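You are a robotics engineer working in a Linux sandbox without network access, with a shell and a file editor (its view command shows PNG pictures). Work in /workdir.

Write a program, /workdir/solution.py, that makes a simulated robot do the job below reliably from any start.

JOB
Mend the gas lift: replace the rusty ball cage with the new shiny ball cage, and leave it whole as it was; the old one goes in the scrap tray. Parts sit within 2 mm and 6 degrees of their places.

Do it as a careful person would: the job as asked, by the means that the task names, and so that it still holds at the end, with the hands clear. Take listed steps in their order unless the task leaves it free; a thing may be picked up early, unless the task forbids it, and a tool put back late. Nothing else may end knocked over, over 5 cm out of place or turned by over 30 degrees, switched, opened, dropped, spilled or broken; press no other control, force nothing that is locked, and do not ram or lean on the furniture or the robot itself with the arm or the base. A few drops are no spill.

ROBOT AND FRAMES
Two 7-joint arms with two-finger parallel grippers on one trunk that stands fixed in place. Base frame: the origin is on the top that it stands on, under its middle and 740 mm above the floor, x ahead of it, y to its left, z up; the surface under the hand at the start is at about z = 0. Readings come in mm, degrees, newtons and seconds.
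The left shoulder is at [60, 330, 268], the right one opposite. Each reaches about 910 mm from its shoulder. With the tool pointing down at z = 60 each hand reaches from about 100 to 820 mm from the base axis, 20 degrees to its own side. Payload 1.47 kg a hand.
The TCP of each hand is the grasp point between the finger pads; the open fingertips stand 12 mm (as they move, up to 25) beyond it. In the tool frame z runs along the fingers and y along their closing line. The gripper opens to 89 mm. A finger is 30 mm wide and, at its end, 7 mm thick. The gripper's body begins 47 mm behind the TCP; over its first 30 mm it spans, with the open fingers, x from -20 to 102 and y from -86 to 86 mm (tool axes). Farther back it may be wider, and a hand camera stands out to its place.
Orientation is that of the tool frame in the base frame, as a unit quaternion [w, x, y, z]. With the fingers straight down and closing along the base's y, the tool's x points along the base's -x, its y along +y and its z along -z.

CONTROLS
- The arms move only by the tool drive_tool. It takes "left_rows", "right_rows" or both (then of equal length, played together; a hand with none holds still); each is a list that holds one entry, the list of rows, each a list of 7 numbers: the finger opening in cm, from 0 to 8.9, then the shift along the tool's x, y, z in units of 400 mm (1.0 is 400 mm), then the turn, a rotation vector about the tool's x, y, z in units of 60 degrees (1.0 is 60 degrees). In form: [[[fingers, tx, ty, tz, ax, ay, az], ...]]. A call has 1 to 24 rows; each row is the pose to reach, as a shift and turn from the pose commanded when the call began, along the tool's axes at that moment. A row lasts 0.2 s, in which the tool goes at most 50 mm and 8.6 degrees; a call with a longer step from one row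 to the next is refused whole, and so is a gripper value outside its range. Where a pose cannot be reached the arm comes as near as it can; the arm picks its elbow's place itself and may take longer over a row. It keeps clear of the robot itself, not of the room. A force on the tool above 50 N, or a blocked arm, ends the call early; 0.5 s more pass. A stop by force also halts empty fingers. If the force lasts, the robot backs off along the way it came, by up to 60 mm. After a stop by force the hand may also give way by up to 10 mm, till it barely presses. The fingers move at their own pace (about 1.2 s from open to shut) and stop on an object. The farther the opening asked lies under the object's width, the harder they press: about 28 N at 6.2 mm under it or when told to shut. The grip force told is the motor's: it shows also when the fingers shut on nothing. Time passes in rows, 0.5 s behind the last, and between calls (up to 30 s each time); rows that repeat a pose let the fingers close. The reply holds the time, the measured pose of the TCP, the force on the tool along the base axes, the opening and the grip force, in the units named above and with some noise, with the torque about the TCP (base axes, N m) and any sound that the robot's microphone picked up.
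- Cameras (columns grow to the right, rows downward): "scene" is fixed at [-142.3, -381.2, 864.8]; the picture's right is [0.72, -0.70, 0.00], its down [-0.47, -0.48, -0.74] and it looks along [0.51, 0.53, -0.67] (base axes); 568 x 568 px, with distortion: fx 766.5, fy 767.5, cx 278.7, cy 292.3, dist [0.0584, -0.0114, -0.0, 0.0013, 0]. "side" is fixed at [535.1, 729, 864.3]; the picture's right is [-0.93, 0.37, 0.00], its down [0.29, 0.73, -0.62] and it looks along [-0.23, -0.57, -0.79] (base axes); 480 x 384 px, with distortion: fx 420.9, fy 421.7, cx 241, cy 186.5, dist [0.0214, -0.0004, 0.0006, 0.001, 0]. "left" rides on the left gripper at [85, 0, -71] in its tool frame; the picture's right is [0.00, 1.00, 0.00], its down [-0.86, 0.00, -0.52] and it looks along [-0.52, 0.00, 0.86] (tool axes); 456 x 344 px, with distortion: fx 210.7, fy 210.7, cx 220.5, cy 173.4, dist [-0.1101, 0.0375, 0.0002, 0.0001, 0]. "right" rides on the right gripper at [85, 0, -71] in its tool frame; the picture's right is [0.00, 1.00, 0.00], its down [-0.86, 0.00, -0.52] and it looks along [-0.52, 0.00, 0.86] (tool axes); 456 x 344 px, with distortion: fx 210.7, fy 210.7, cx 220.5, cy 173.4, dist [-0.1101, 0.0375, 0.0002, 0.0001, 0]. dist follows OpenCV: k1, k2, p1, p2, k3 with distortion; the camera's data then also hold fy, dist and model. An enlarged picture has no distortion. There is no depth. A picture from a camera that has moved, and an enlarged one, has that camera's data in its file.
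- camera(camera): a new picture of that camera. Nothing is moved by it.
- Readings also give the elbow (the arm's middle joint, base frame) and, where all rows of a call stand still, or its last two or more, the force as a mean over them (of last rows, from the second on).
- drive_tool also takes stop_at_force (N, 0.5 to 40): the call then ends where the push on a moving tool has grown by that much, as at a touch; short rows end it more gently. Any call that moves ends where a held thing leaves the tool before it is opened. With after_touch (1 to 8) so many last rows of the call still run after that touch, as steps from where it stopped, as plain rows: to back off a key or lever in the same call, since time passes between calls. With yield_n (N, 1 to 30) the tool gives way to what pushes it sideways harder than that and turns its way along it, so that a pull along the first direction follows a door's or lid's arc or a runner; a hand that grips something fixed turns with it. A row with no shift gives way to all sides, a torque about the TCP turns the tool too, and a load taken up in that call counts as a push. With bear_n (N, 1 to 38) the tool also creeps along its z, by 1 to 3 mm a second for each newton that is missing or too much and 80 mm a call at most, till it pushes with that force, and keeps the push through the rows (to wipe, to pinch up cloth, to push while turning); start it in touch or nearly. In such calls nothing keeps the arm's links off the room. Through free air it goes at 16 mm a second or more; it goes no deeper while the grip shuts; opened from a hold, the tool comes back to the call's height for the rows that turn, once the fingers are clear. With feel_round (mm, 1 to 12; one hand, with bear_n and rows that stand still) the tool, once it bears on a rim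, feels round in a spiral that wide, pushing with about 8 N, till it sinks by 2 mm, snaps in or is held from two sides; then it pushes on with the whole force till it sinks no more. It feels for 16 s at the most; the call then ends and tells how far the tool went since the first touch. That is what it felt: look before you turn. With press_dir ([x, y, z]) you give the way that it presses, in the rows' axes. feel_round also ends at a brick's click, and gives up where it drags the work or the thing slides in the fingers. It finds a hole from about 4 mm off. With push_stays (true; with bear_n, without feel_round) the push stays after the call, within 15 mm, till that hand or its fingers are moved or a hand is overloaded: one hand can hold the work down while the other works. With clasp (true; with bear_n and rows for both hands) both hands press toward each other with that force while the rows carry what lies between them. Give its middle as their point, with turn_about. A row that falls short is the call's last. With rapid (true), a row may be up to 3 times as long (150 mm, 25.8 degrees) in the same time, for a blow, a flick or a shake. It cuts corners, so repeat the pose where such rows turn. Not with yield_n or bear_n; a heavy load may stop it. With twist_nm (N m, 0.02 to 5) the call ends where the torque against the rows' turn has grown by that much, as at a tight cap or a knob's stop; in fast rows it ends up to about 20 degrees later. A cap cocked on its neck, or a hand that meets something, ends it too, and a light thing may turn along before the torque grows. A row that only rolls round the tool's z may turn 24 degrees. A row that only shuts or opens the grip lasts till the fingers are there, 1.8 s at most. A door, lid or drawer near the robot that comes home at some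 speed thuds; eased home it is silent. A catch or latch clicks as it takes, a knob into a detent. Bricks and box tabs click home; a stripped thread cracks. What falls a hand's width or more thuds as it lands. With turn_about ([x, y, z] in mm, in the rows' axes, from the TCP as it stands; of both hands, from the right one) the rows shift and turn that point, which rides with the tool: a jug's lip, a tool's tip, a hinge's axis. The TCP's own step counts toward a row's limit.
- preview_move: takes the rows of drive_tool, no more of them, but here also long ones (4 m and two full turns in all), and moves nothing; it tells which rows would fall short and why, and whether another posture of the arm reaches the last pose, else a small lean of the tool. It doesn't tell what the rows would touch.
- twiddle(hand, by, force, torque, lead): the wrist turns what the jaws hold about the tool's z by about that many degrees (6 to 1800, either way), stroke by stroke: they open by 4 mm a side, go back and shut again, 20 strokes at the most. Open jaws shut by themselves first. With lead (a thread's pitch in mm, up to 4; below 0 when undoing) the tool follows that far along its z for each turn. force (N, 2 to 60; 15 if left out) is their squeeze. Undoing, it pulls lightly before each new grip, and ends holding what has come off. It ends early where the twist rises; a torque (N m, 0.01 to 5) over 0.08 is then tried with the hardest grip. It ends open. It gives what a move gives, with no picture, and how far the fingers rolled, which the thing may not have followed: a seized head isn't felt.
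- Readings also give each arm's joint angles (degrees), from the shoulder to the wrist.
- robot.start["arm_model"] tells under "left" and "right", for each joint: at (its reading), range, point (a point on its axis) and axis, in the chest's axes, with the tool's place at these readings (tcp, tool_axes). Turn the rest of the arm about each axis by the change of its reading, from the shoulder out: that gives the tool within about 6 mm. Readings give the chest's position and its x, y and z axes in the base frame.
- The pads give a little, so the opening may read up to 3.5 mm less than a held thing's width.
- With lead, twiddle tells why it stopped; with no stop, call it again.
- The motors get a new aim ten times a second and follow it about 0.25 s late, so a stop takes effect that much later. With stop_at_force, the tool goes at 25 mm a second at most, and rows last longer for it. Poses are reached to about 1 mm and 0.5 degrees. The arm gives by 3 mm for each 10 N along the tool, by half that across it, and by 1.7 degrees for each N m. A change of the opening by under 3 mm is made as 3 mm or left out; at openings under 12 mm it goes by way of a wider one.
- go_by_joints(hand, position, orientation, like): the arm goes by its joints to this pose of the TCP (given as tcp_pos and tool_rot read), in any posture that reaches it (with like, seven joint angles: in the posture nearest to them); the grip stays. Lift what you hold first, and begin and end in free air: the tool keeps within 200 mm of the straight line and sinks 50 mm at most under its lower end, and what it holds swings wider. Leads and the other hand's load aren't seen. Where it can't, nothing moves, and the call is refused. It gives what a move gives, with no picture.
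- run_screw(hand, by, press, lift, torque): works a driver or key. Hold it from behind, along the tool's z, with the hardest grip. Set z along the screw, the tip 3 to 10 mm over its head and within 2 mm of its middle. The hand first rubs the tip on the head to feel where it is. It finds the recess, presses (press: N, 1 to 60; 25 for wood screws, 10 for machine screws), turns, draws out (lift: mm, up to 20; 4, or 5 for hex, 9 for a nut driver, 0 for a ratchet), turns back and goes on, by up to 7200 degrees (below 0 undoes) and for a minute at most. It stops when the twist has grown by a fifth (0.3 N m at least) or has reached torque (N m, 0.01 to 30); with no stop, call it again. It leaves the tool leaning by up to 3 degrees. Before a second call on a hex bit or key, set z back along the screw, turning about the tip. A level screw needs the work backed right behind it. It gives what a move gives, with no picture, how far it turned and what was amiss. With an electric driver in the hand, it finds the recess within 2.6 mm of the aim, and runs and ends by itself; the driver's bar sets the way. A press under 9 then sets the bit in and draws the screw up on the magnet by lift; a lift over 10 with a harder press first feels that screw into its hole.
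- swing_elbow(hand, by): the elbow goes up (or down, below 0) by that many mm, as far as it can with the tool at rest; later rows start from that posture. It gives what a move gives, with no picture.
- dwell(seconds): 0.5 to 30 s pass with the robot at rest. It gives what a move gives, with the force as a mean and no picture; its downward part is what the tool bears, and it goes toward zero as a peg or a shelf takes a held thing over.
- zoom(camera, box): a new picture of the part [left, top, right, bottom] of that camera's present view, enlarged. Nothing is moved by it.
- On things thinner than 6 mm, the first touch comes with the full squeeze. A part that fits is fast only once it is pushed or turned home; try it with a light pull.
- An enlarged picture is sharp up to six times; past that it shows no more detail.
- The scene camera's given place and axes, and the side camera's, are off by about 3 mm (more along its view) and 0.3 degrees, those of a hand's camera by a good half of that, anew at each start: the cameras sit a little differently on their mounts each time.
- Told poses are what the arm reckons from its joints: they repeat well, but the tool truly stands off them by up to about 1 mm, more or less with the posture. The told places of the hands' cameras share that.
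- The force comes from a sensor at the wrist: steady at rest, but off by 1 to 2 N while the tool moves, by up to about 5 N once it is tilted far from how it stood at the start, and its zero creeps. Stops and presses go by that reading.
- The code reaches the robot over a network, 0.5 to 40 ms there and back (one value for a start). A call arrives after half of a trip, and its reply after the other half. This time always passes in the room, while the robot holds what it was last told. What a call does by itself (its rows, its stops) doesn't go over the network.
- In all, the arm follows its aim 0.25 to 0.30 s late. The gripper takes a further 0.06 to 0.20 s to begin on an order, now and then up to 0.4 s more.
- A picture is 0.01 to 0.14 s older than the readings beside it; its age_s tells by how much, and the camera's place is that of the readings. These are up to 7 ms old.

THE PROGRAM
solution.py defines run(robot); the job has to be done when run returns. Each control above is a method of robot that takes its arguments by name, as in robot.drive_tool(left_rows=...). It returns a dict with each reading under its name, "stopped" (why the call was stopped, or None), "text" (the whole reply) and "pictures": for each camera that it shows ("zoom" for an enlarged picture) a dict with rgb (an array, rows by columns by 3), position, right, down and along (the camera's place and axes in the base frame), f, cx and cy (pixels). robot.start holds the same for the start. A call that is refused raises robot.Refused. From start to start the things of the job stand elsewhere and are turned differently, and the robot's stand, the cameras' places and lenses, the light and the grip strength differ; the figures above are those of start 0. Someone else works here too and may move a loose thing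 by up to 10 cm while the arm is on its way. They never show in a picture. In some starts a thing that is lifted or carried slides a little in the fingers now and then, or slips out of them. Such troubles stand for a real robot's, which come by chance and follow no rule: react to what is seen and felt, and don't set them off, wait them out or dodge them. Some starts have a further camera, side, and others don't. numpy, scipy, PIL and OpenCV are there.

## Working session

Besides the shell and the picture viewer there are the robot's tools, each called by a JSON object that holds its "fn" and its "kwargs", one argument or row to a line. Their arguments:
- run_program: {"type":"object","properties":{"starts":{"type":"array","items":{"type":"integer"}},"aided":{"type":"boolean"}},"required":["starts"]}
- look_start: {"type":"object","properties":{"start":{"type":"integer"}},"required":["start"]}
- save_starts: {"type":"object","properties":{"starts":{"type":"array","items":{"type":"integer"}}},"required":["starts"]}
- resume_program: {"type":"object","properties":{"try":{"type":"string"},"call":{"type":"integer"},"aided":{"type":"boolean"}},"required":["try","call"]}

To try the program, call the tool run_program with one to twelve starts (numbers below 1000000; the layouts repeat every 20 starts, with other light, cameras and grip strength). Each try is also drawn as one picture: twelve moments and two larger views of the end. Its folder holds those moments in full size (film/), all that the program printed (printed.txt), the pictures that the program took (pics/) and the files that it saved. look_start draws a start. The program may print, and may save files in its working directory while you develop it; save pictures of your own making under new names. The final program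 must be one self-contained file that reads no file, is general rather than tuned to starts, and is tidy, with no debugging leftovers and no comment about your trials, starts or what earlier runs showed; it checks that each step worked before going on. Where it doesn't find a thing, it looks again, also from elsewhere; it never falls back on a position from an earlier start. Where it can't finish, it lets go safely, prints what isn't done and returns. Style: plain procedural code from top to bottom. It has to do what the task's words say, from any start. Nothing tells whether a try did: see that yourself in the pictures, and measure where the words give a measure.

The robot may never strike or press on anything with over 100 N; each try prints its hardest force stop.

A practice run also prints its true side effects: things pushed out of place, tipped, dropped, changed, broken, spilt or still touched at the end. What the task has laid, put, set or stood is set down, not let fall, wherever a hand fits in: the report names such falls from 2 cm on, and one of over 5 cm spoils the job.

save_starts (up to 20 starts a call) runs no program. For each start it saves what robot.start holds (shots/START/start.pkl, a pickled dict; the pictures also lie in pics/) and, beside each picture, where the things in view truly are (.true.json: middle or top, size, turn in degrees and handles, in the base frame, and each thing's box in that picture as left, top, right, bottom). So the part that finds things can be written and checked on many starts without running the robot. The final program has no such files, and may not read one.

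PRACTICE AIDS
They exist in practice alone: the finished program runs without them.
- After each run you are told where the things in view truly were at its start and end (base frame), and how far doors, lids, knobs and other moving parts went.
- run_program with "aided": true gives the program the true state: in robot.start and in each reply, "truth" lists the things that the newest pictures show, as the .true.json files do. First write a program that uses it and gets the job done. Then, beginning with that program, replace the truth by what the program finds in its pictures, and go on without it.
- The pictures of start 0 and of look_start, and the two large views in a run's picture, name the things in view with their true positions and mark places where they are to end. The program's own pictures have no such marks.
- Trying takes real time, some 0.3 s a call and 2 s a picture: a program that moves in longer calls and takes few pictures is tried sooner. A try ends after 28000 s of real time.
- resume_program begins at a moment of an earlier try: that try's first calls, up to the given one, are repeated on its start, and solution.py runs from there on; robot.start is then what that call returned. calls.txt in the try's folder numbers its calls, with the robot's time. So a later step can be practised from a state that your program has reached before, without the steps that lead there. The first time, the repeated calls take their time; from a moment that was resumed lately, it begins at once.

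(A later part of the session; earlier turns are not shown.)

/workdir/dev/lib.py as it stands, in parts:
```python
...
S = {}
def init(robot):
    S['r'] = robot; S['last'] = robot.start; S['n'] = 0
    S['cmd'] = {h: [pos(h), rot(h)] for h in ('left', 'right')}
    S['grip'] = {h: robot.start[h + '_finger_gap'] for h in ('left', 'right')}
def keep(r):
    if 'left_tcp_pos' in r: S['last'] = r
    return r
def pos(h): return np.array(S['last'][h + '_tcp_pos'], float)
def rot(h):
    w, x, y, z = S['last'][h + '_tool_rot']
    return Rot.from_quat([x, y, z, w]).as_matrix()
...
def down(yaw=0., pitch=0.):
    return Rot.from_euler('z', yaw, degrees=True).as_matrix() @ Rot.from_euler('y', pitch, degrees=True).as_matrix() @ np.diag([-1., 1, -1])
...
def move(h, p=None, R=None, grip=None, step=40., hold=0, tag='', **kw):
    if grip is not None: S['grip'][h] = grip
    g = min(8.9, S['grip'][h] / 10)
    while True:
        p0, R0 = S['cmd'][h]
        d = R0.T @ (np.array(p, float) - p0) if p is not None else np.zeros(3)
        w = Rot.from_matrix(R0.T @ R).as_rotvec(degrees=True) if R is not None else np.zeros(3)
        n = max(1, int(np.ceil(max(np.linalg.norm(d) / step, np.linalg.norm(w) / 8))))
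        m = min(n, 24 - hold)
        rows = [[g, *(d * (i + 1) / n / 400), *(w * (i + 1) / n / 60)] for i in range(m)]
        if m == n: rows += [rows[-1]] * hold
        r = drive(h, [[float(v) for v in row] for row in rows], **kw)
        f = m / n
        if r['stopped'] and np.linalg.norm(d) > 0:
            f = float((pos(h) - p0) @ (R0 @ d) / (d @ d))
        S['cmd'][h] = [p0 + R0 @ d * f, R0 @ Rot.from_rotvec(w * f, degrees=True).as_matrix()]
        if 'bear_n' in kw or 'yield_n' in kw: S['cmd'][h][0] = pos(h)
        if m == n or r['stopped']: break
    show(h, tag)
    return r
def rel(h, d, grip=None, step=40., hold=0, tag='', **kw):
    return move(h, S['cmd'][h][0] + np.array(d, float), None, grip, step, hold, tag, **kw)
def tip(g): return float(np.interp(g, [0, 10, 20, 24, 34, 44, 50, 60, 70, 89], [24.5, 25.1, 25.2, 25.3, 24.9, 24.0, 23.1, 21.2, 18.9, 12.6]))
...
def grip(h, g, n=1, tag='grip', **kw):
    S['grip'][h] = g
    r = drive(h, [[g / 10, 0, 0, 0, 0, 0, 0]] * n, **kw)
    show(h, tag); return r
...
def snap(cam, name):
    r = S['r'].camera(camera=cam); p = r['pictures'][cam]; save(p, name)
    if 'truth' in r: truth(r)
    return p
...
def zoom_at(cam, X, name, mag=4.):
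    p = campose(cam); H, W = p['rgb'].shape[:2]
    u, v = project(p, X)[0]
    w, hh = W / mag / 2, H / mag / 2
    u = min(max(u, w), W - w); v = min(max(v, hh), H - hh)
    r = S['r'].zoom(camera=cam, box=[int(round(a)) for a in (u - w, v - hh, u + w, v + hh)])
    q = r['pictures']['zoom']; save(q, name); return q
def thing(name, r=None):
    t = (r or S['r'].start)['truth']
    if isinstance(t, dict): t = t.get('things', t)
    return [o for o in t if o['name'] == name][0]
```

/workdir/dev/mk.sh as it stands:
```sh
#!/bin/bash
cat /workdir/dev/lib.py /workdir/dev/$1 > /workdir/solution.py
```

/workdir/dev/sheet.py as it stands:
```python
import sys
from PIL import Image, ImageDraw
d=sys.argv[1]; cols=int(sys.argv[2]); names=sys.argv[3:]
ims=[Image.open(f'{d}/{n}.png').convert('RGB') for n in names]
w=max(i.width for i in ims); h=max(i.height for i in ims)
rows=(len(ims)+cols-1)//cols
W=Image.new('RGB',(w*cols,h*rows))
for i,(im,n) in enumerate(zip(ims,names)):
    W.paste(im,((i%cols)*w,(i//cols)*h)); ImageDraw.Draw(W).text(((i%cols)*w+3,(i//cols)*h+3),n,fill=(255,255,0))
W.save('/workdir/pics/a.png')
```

View /workdir/pics/a.png

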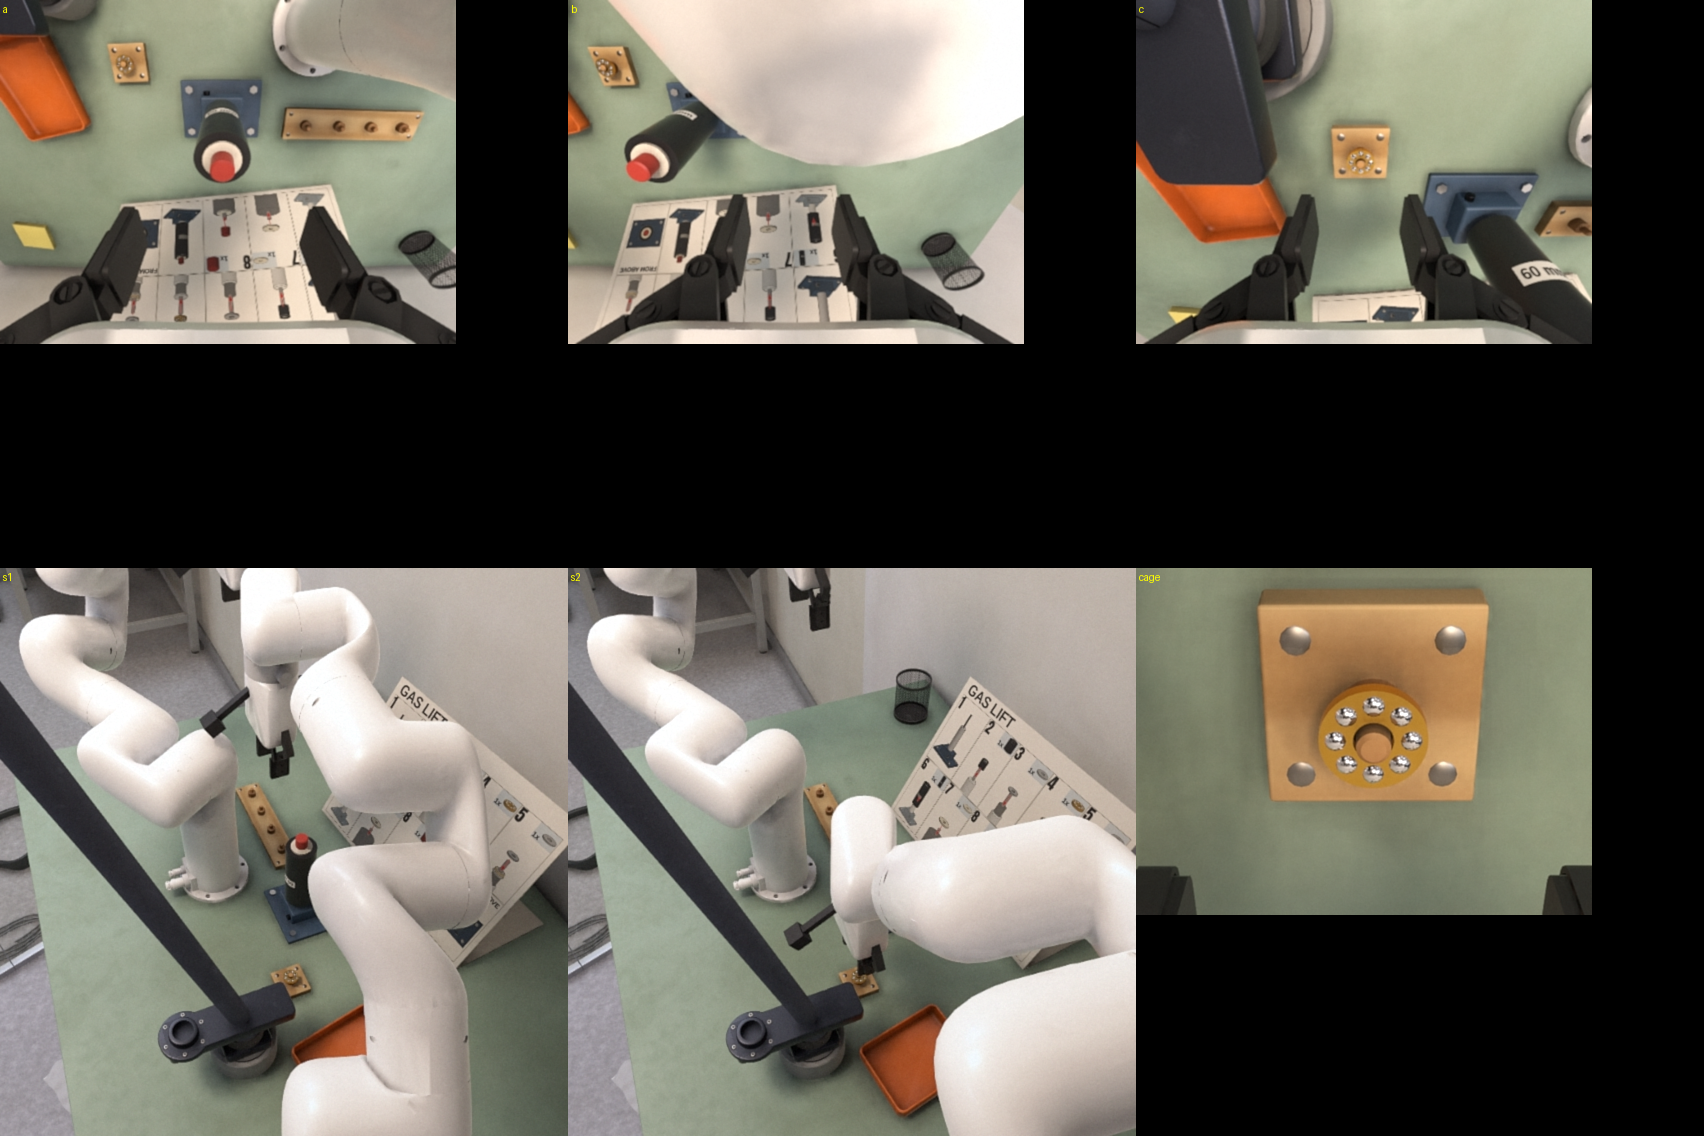

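```bash
cd /workdir; python3 -c "
import pickle
for s in range(20):
    d=pickle.load(open(f'shots/{s}/start.pkl','rb'))
    print(s,d['left_tcp_pos'],d['right_tcp_pos'],d['left_tool_rot'],d['right_joint angles'],list(d['pictures']),d['pictures']['right']['f'],d['pictures']['right']['rgb'].shape[:2])
"
cd dev; python3 - <<'EOF'
s=open('lib.py').read()
s=s.replace("        if 'bear_n' in kw or 'yield_n' in kw: S['cmd'][h][0] = pos(h)\n","        if 'bear_n' in kw or 'yield_n' in kw or 'out of reach' in r['text']: S['cmd'][h] = [pos(h), rot(h)]\n")
open('lib.py','w').write(s)
EOF
cat > e5.py <<'EOF'
class Lost(Exception): pass
H = 'right'
def things(cam=None):
    r = S['r'].camera(camera=cam or H); t = r['truth']
    return t.get('things', t) if isinstance(t, dict) else t
def where(name, top=False):
    c = [o for o in things() if o['name'] == name and 'centre' in o]
    c.sort(key=lambda o: -o['centre'][2]); print('    W', name, c[0]['centre'], c[0]['yaw'], c[0]['tilt']) if c else print('    W none', name)
    return np.array(c[0]['centre'])
def held(w):
    g = S['last'][H + '_finger_gap']
    if abs(g - w) > 3 or S['last'][H + '_gripper_force'] < 5 or 'held thing' in (S['last']['stopped'] or ''): raise Lost()
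def take(n, P, ztip, w, op, zup, hover):
    move(H, [*P, hover + 25], down(), grip=op, tag=n)
    zoom_at(H, [*P, ztip + 3], n + '_look', 3 if w > 40 else 4)
    move(H, [*P, ztip + tip(w)], step=8, hold=2, stop_at_force=4, tag='at')
    grip(H, 0); held(w)
    move(H, [*P, zup + 25], step=8 if w < 40 else 20, tag='up'); held(w)
    zoom_at(H, pos(H) + [0, 0, -20], n + '_held', 3 if w > 40 else 4)
def carry(P, ztip, w):
    z = max(S['cmd'][H][0][2], ztip + 25)
    if z > S['cmd'][H][0][2]: move(H, [*S['cmd'][H][0][:2], z], step=30, tag='rise'); held(w)
    move(H, [*P, z], step=25, tag='carry'); held(w)
    if z > ztip + 25: move(H, [*P, ztip + 25], step=30, tag='lower'); held(w)
def setdown(P, ztip, w, op, f=3):
    move(H, [*P, ztip + tip(w)], step=4, stop_at_force=f, tag='set'); held(w)
    grip(H, op)
def run(robot):
    init(robot)
    try: job(robot)
    except Lost:
        print('LOST'); keep(robot.dwell(seconds=3))
        move(H, [*S['cmd'][H][0][:2], 350], grip=89); move(H, [S['L'][0] - 40, S['L'][1] - 30, 350])
        snap(H, 'lost'); snap('scene', 'lostS')
def job(robot):
    L = S['L'] = np.array(thing('lift tube')['centre'][:2])
    move('left', [250, 540, 420], down())
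    move(H, [L[0] - 40, L[1] - 30, 350], down()); snap(H, 'survey')
    K = L + [-120, 0]; Q = L + [-120, 110]
    if L[0] < 300: K, Q = L + [60, -130], L + [-110, -20]
    K, Q = Q, K
    if L[0] < 300: K, Q = Q, K
    take('cap', L, 176, 20, 30, 200, 220)
    zoom_at(H, [*L, 180], 'rod_under_cap', 4)
    carry(K, 10, 20); setdown(K, -1, 20, 30)
    move(H, [*K, 240])
    take('tube', L, 140, 50, 62, 140 + 150, 215)
    snap(H, 'tube_up')
    carry(Q, 103, 50); setdown(Q, 90, 50, 62)
    move(H, [*Q, 240])
    take('race', L, 159.5, 26, 36, 195, 215)
    carry(K, 25, 26); setdown(K, 10, 26, 36)
    move(H, [*K, 240])
    take('rusty', L, 157.8, 24, 34, 195, 215)
    T = where('scrap tray')[:2]
    carry(T, 35, 24); snap(H, 'tray'); setdown(T, 0, 24, 34)
    move(H, [*T, 90]); zoom_at(H, [*T, 8], 'intray', 4)
    C = L + [-70, -130]
    move(H, [*C, 90]); C = where('shiny ball cage')[:2]
    take('shiny', C, 18, 24, 34, 45, 55)
    carry(L, 200, 24); zoom_at(H, [*L, 190], 'shiny_over', 3); setdown(L, 150, 24, 34)
    move(H, [*L, 240]); move(H, [*K, 240]); K2 = where('bearing race')
    take('race2', K, 14, 26, 36, 40, 45)
    carry(L, 200, 26); zoom_at(H, [*L, 190], 'race_over', 3); setdown(L, 155, 26, 36)
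    move(H, [*L, 240]); zoom_at(H, [*L, 170], 'stack', 4); move(H, [*Q, 240]); where('lift tube'); where('end washer')
    take('tube2', Q, 95, 50, 62, 110, 160)
    carry(L, 290, 50); snap(H, 'tube_over'); zoom_at('scene', [*L, 190], 'tube_overS', 5)
    move(H, [*L, 215], step=8, stop_at_force=5, tag='tube down'); held(50)
    setdown(L, 135, 50, 62, 5)
    move(H, [*L, 240]); zoom_at(H, [*L, 175], 'tube_on', 3); move(H, [*K, 240])
    take('cap2', K, 2, 20, 30, 20, 45)
    carry(L, 200, 20); zoom_at(H, [*L, 190], 'cap_over', 3)
    move(H, [*L, 170 + 25], step=4, stop_at_force=3, tag='cap touch')
    for i in range(5): rel(H, [0, 0, -2], hold=2, tag='push')
    grip(H, 30); move(H, [*L, 245]); zoom_at(H, [*L, 180], 'done', 3)
    move(H, [L[0] - 40, L[1] - 30, 350]); snap(H, 'end')
EOF
./mk.sh e5.py
```

```text
0 [347.4, 181.4, 397.4] [377.3, -104.9, 391.6] [0.0, 0.0, 1.0, 0.001] [50.0, -16.4, -11.9, 106.4, -3.4, 89.6, -141.4] ['scene', 'right', 'left', 'side'] 210.7 (344, 456)
1 [360.6, 152.3, 421.6] [381.9, -84.7, 374.2] [-0.001, 0.0, 1.0, 0.0] [44.4, -13.7, -6.0, 107.2, -1.4, 86.4, -141.4] ['scene', 'right', 'left', 'side'] 210.7 (344, 456)
2 [379.7, 96.0, 421.9] [331.9, -208.0, 383.0] [0.0, 0.0, 1.0, 0.0] [61.1, -38.0, -23.4, 121.1, -14.2, 94.4, -138.8] ['scene', 'right', 'left', 'side'] 210.7 (344, 456)
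3 [382.6, 83.3, 452.1] [327.3, -215.8, 406.0] [0.0, 0.0, 1.0, 0.0] [64.3, -39.1, -24.6, 117.2, -15.2, 98.8, -137.6] ['scene', 'right', 'left', 'side'] 210.7 (344, 456)
4 [318.7, 32.7, 396.4] [420.5, -480.5, 375.5] [0.0, 0.0, 1.0, 0.0] [-73.2, -22.5, 39.7, 108.8, 13.9, 89.0, 144.1] ['scene', 'right', 'left', 'side'] 210.7 (344, 456)
5 [386.0, 65.2, 475.2] [314.4, -233.1, 415.1] [-0.001, 0.0, 1.0, 0.001] [63.5, -41.9, -23.5, 117.0, -15.8, 102.1, -137.8] ['scene', 'right', 'left', 'side'] 210.7 (344, 456)
6 [377.8, 103.1, 460.4] [327.2, -215.1, 442.8] [-0.001, 0.0, 1.0, 0.0] [69.0, -37.0, -25.9, 108.9, -15.8, 104.7, -136.4] ['scene', 'right', 'left', 'side'] 210.7 (344, 456)
7 [375.5, 111.5, 452.1] [369.9, -128.6, 431.7] [0.0, 0.0, 1.0, 0.0] [59.2, -18.9, -19.9, 101.0, -6.4, 96.9, -140.4] ['scene', 'right', 'left', 'side'] 210.7 (344, 456)
8 [455.7, 79.1, 422.1] [313.0, -235.7, 402.6] [0.0, 0.001, 1.0, 0.0] [62.8, -43.4, -23.6, 120.0, -16.2, 100.5, -137.8] ['scene', 'right', 'left', 'side'] 210.7 (344, 456)
9 [368.0, 133.6, 387.4] [332.7, -206.5, 438.6] [0.0, 0.0, 1.0, 0.0] [69.0, -35.6, -26.2, 108.9, -15.4, 103.3, -136.4] ['scene', 'right', 'left', 'side'] 210.7 (344, 456)
10 [312.6, 424.4, 451.3] [319.0, 30.7, 438.7] [0.001, -0.001, 1.0, 0.0] [49.6, -2.7, 4.5, 85.0, 0.2, 97.7, -125.9] ['scene', 'right', 'left', 'side'] 210.7 (344, 456)
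11 [351.7, 171.9, 420.9] [373.7, -116.8, 435.9] [0.0, 0.001, 1.0, -0.001] [52.1, -16.2, -14.0, 98.6, -3.9, 96.9, -142.0] ['scene', 'right', 'left', 'side'] 210.7 (344, 456)
12 [357.6, 159.3, 395.6] [357.5, -159.2, 414.8] [-0.001, -0.001, 1.0, -0.001] [69.6, -27.7, -27.5, 108.5, -12.5, 96.3, -136.6] ['scene', 'right', 'left', 'side'] 210.7 (344, 456)
13 [350.0, 175.7, 446.1] [369.9, -128.8, 440.7] [0.0, 0.0, 1.0, 0.0] [58.7, -18.3, -19.6, 98.9, -6.1, 98.3, -140.8] ['scene', 'right', 'left', 'side'] 210.7 (344, 456)
14 [377.3, 104.0, 371.4] [355.9, -164.6, 451.6] [0.0, 0.001, 1.0, 0.0] [70.4, -26.0, -27.7, 100.9, -12.0, 102.1, -137.3] ['scene', 'right', 'left', 'side'] 210.7 (344, 456)
15 [273.1, 281.6, 459.5] [390.7, 17.7, 413.0] [-0.001, -0.001, 1.0, 0.0] [40.8, 3.1, 5.9, 82.8, -0.3, 94.2, -133.4] ['scene', 'right', 'left', 'side'] 210.7 (344, 456)
16 [316.5, 230.7, 407.6] [386.8, -60.4, 474.7] [0.0, 0.0, 1.0, 0.0] [35.6, -3.7, 3.7, 79.8, 0.2, 103.8, -140.7] ['scene', 'right', 'left', 'side'] 210.7 (344, 456)
17 [383.5, 78.2, 475.4] [350.7, -302.0, 402.4] [0.0, 0.0, 1.0, 0.0] [73.3, -49.7, -35.6, 116.2, -27.4, 105.7, -139.5] ['scene', 'right', 'left', 'side'] 210.7 (344, 456)
18 [380.6, 92.8, 386.7] [335.6, -202.1, 393.3] [0.0, 0.0, 1.0, 0.0] [68.2, -38.0, -27.0, 118.1, -16.4, 96.4, -135.6] ['scene', 'right', 'left', 'side'] 210.7 (344, 456)
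19 [390.2, 471.4, 385.0] [319.6, 29.8, 458.0] [0.0, 0.001, 1.0, 0.001] [50.3, -1.3, 3.8, 80.1, 0.1, 101.0, -125.7] ['scene', 'right', 'left', 'side'] 210.7 (344, 456)
```

{"fn": "run_program", "kwargs": {
  "starts": [3],
  "aided": true
}}

```text
start 3: the program ran to its end; ended at 147 s after 120 calls; force stops 0; side effects: none; picture: runs/007_start3/film.png
truly, at the start (base frame, mm): shiny ball cage middle [305.0, -130.0, 25.0], turned -90.0 degrees; lift tube middle [375.0, 0.0, 107.0], turned -90.0 degrees; end washer middle [375.0, 0.0, 171.0], turned -90.0 degrees; retaining cap middle [375.0, 0.0, 183.0], turned -90.0 degrees; scrap tray top [345.0, -252.0, 4.0], turned -85.0 degrees; scrap tray middle [345.0, -252.0, 13.0], turned -85.0 degrees; leaflet middle [627.0, 5.0, 133.0], turned -75.0 degrees
truly, at the end (base frame, mm): shiny ball cage middle [375.0, 0.0, 160.0], turned -92.0 degrees; lift tube middle [376.0, 0.0, 107.0], turned -90.0 degrees; end washer middle [376.0, 0.0, 171.0], turned -90.0 degrees; retaining cap middle [375.0, 0.0, 184.0], turned -90.0 degrees; rusty ball cage middle [345.0, -253.0, 7.0], turned -93.0 degrees; scrap tray top [346.0, -252.0, 4.0], turned -85.0 degrees; leaflet middle [627.0, 5.0, 133.0], turned -75.0 degrees; scrap tray middle [346.0, -252.0, 13.0], turned -85.0 degrees
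stop=
[126.2]  right p=[255.  110.5 239.9] rot=[-0.34  0.    0.  ] F=[ 0.3  0.  -0.1] T=[0.0, 0.04, -0.01] gap=61.7 gf=0.0 stop=
[127.7] cap2 right p=[254.9 110.1  69.7] rot=[-0.23 -0.11  0.  ] F=[ 0.3 -0.4 -0.2] T=[0.05, 0.02, -0.01] gap=29.5 gf=0.0 stop=
[130.4] at right p=[254.5 109.9  27.4] rot=[-0.11 -0.23  0.  ] F=[ 0.5  0.2 -0.3] T=[-0.03, 0.07, -0.01] gap=29.5 gf=0.1 stop=
[131.5] grip right p=[254.5 109.9  27.4] rot=[-0.11 -0.23  0.  ] F=[ 0.3  0.1 -0.3] T=[-0.01, 0.03, 0.0] gap=19.9 gf=27.9 stop=
[132.7] up right p=[254.4 110.   44.8] rot=[-0.11 -0.23  0.  ] F=[ 0.2 -0.3 -0.5] T=[0.03, 0.02, -0.01] gap=19.9 gf=27.7 stop=
[134.7] rise right p=[254.7 109.9 226. ] rot=[-0.11 -0.11  0.  ] F=[0.2 0.  0.3] T=[-0.01, 0.02, -0.01] gap=19.9 gf=27.4 stop=
[136.6] carry right p=[374.8  -0.8 225.2] rot=[-0.11 -0.11  0.  ] F=[ 0.3  0.1 -0.3] T=[-0.02, 0.04, 0.0] gap=19.9 gf=27.7 stop=
[138.2] cap touch right p=[374.5   0.4 213.1] rot=[-0.11 -0.11  0.11] F=[ 0.1  1.3 -0.7] T=[-0.01, 0.05, 0.0] gap=19.9 gf=27.8 stop=stopped in row 5 (right hand): the force on the tool changed
[139.3] push right p=[374.4   0.3 212.1] rot=[-0.11 -0.23  0.11] F=[ 0.1  0.6 -0.1] T=[0.01, 0.03, 0.0] gap=19.9 gf=28.9 stop=
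[140.5] push right p=[374.6   0.4 209.8] rot=[-0.11 -0.23  0.11] F=[ 0.5  0.5 -0.3] T=[-0.01, 0.08, -0.01] gap=19.9 gf=28.1 stop=
[141.6] push right p=[374.6   0.2 207.9] rot=[-0.11 -0.23  0.11] F=[0.1 0.6 0. ] T=[-0.05, 0.0, 0.0] gap=19.9 gf=28.2 stop=
[142.7] push right p=[374.7   0.5 205.4] rot=[-0.11 -0.23  0.11] F=[ 0.2 -0.1 -0.1] T=[0.02, 0.03, -0.01] gap=19.9 gf=28.5 stop=
[143.8] push right p=[374.7   0.5 203.6] rot=[-0.11 -0.23  0.11] F=[ 0.   0.2 -0.3] T=[-0.03, 0.0, 0.0] gap=19.9 gf=28.3 stop=
[145.0] grip right p=[374.8   0.5 203.6] rot=[-0.11 -0.23  0.11] F=[ 0.   0.1 -0.1] T=[-0.02, -0.01, 0.0] gap=30.0 gf=0.0 stop=
[145.9]  right p=[374.2   0.1 245.1] rot=[-0.11 -0.23  0.11] F=[ 0.2 -0.1 -0.5] T=[0.02, 0.03, -0.01] gap=30.0 gf=0.2 stop=
[147.1]  right p=[334.6 -30.3 350.1] rot=[ 0.11 -0.34  0.11] F=[ 0.2  0.  -0.2] T=[0.0, 0.03, 0.0] gap=30.0 gf=0.0 stop=
    T shiny ball cage [375.0, 0.0, 160.0] [24.0, 24.0, 6.0] -92.0 0 [157.0, 163.0]
    T lift tube [376.0, 0.0, 107.0] [50.0, 50.0, 125.0] -90.0 0 [45.0, 170.0]
    T end washer [376.0, 0.0, 171.0] [34.0, 34.0, 3.0] -90.0 0 [170.0, 173.0]
    T retaining cap [375.0, 0.0, 184.0] [20.0, 20.0, 18.0] -90.0 0 [175.0, 193.0]
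    T rusty ball cage [345.0, -253.0, 7.0] [24.0, 24.0, 6.0] -93.0 0 [4.0, 10.0]
```

```bash
cd /workdir; grep -v '^    T' runs/007_start3/printed.txt | grep -E ' set | at |W |>>|tube down' | cut -c1-150 | sed 's/rot=\[[^]]*\]//' ; python3 dev/sheet.py runs/007_start3 4 cap_look cap_held rod_under_cap tube_look tube_held race_look race_held rusty_look rusty_held intray shiny_look shiny_held shiny_over race2_look race2_held race_over stack tube2_look cap2_look cap_over
```

```text
[9.3] at right p=[374.8   0.3 201.2]  F=[ 0.   0.  -0.1] T=[0.0, 0.0, 0.0] gap=30.0 gf=0.0 stop=
      >> heard: pop
[17.1] set right p=[254.9 110.1  27.5]  F=[ 0.  -0.1  0.4] T=[-0.01, 0.01, 0.0] gap=19.9 gf=27.8 stop=stopped in row 3 (right h
[25.6] at right p=[374.7  -0.1 163. ]  F=[ 0.1 -0.3 -0.1] T=[0.05, 0.01, 0.0] gap=61.9 gf=0.1 stop=
[34.5] set right p=[254.7  -0.  118.7]  F=[-0.2  0.4 -2.8] T=[-0.05, -0.03, -0.01] gap=49.9 gf=27.8 stop=stopped in row 4 (righ
[41.3] at right p=[374.2   0.5 185. ]  F=[-0.1  0.2 -0.3] T=[-0.02, -0.03, 0.0] gap=35.5 gf=0.1 stop=
[49.4] set right p=[254.8 109.9  38.8]  F=[0.  0.1 0.6] T=[0.01, -0.03, 0.0] gap=25.7 gf=28.4 stop=stopped in row 4 (right hand
[57.0] at right p=[374.5   0.1 183.5]  F=[-0.1  0.   0. ] T=[0.0, -0.01, 0.0] gap=33.1 gf=0.1 stop=
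    W scrap tray [345.0, -252.0, 13.0] -85.0 0
[66.7] set right p=[ 345.  -252.3   30.1]  F=[0.3 0.1 1.1] T=[0.0, -0.02, -0.01] gap=23.5 gf=27.6 stop=stopped in row 9 (right 
    W shiny ball cage [305.0, -130.0, 25.0] -90.0 0
[73.6] at right p=[ 304.8 -130.5   43. ]  F=[0.2 0.4 0.2] T=[-0.06, 0.02, 0.0] gap=33.6 gf=0.1 stop=
[82.9] set right p=[375.3   0.6 184.2]  F=[0.2 0.1 0.4] T=[-0.01, 0.05, 0.0] gap=23.5 gf=28.0 stop=stopped in row 13 (right han
    W bearing race [375.0, 0.0, 156.0] -93.0 0
[90.3] at right p=[254.8 109.9  39.1]  F=[0.1 0.3 0. ] T=[-0.04, 0.0, 0.0] gap=34.3 gf=0.0 stop=
[99.4] set right p=[374.4   0.6 188.2]  F=[ 0.2  0.1 -0.6] T=[-0.01, 0.03, 0.0] gap=25.2 gf=27.8 stop=stopped in row 12 (right 
    W lift tube [255.0, -1.0, 63.0] -90.0 0
    W end washer [255.0, -1.0, 127.0] -90.0 0
[107.5] at right p=[254.4   0.  117.9]  F=[ 0.3  0.1 -0.1] T=[-0.02, 0.04, 0.0] gap=62.4 gf=0.1 stop=
[118.6] tube down right p=[375.    0.7 215.1]  F=[ 0.2  0.  -3.2] T=[0.0, 0.02, -0.01] gap=49.9 gf=27.7 stop=
[122.3] set right p=[375.    0.5 162.5]  F=[ 0.   0.  -2.2] T=[-0.02, 0.05, 0.0] gap=49.9 gf=27.4 stop=stopped in row 15 (right
[130.4] at right p=[254.5 109.9  27.4]  F=[ 0.5  0.2 -0.3] T=[-0.03, 0.07, -0.01] gap=29.5 gf=0.1 stop=
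```

View /workdir/pics/a.png

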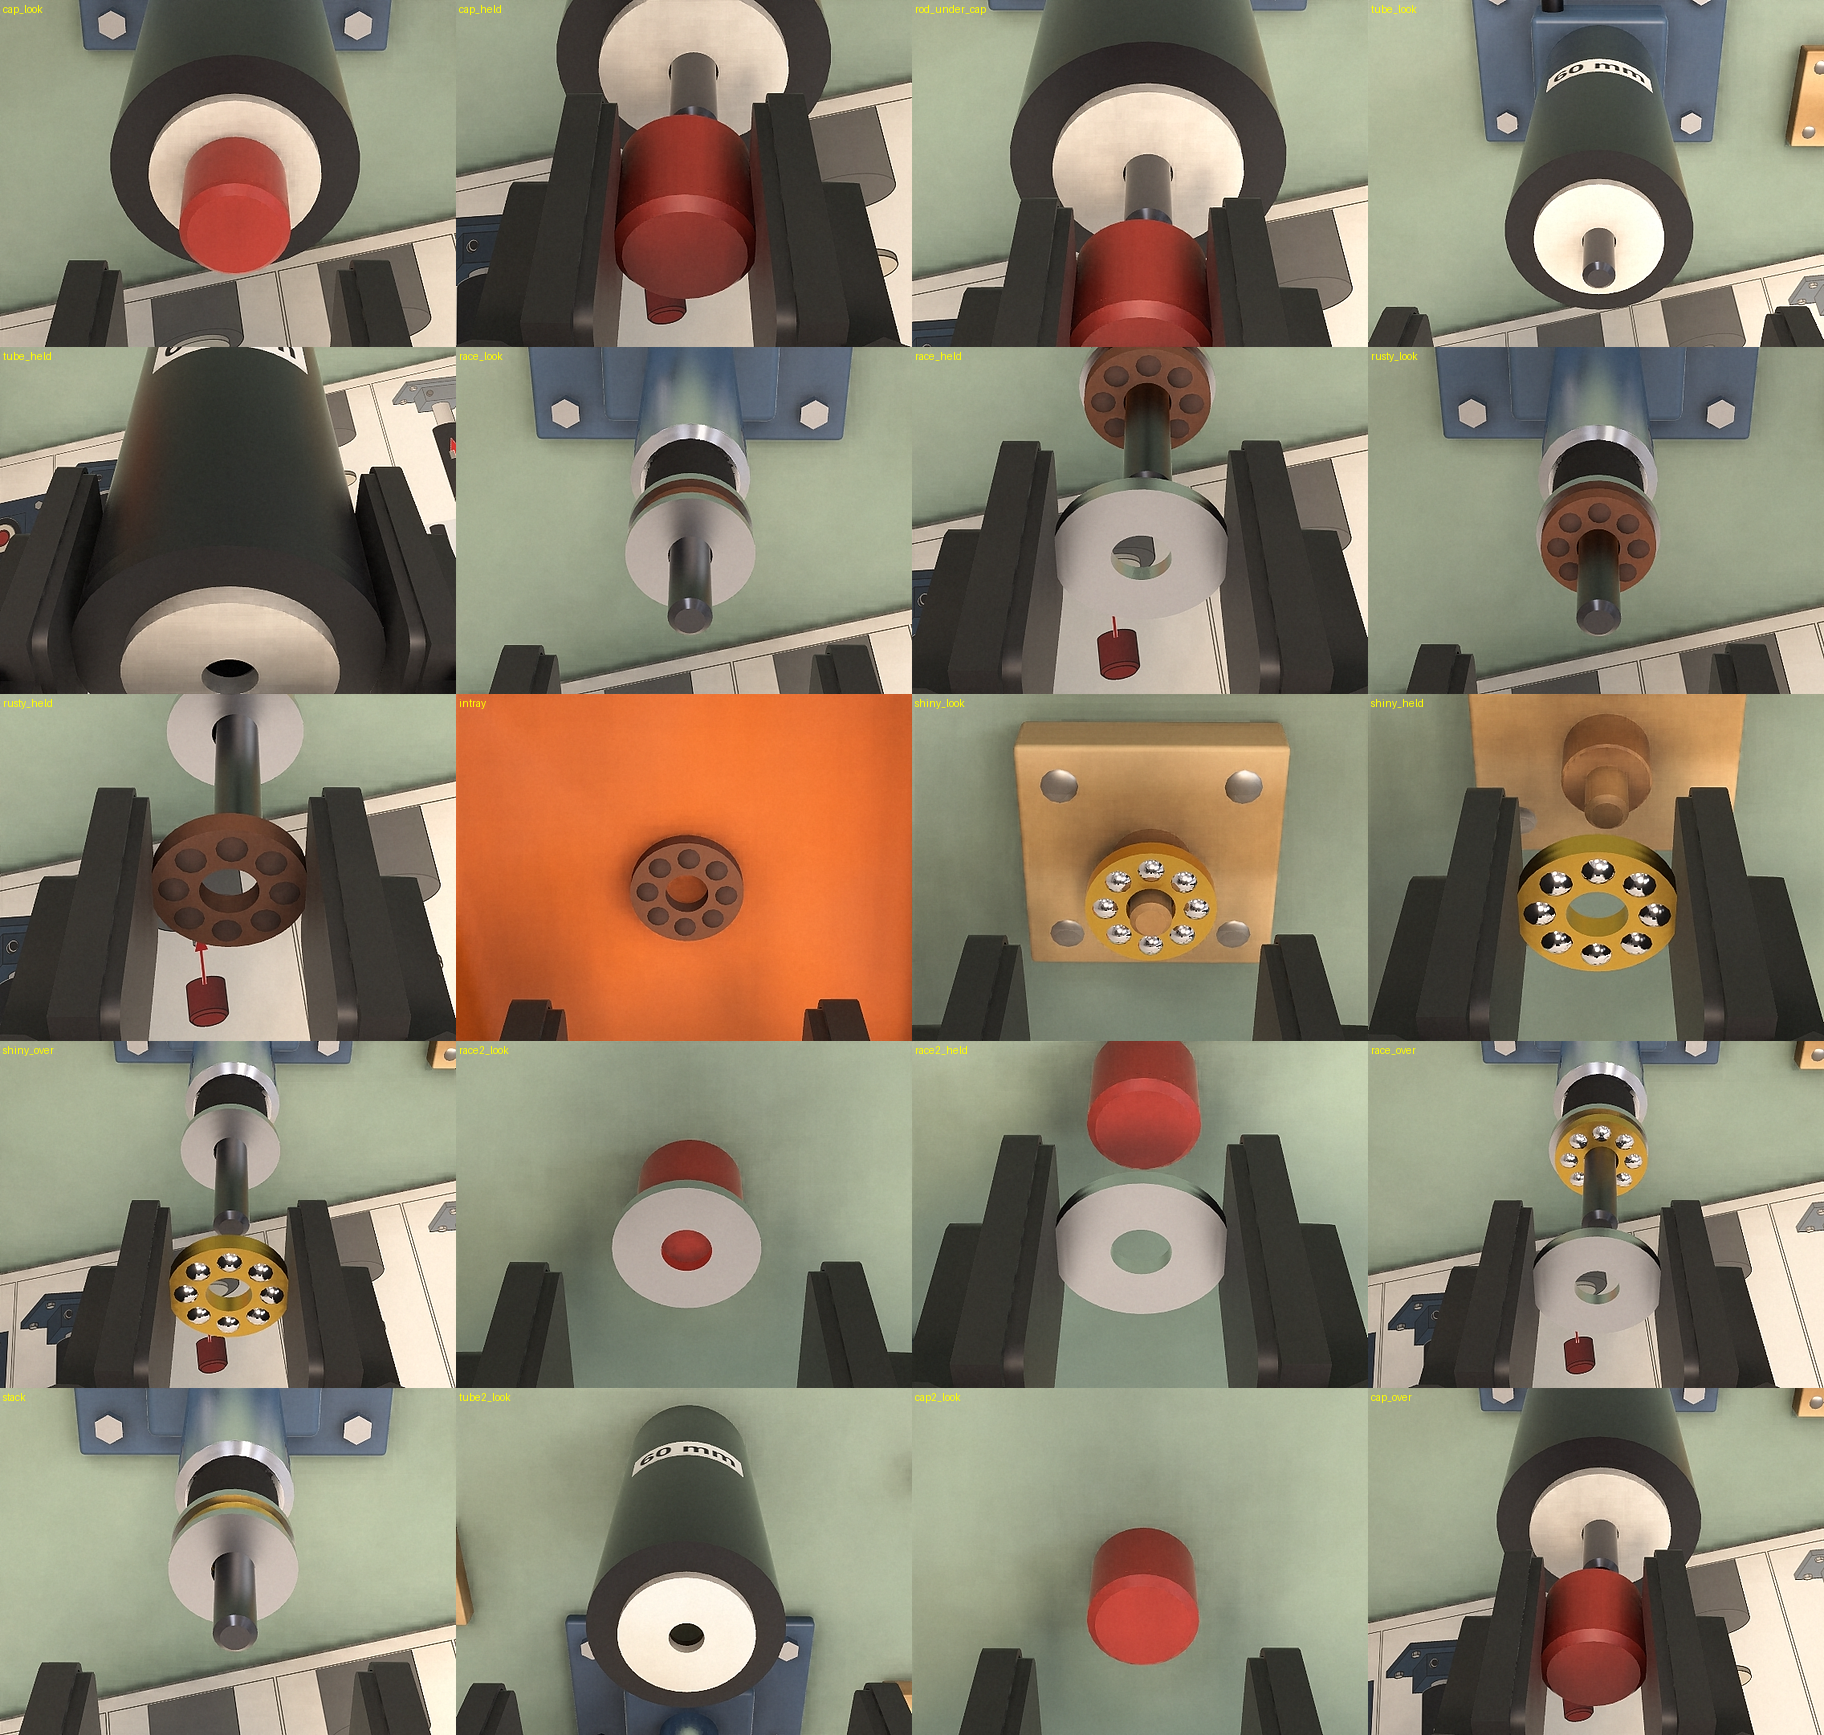

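```bash
cd /workdir/dev; python3 - <<'EOF'
s=open('e5.py').read()
s=s.replace("    for i in range(5): rel(H, [0, 0, -2], hold=2, tag='push')\n","    move(H, [*L, 203], step=4, tag='push')\n    for i in range(6): rel(H, [0, 0, -1.5], hold=2, tag='push')\n    move(H, [*L, 200], step=3, hold=2, tag='pull'); move(H, [*L, 203], step=3, hold=2, tag='pull'); move(H, [*L, 201], step=3, hold=2, tag='back')\n")
open('e5.py','w').write(s)
EOF
./mk.sh e5.py
```

```text
(no output)
```

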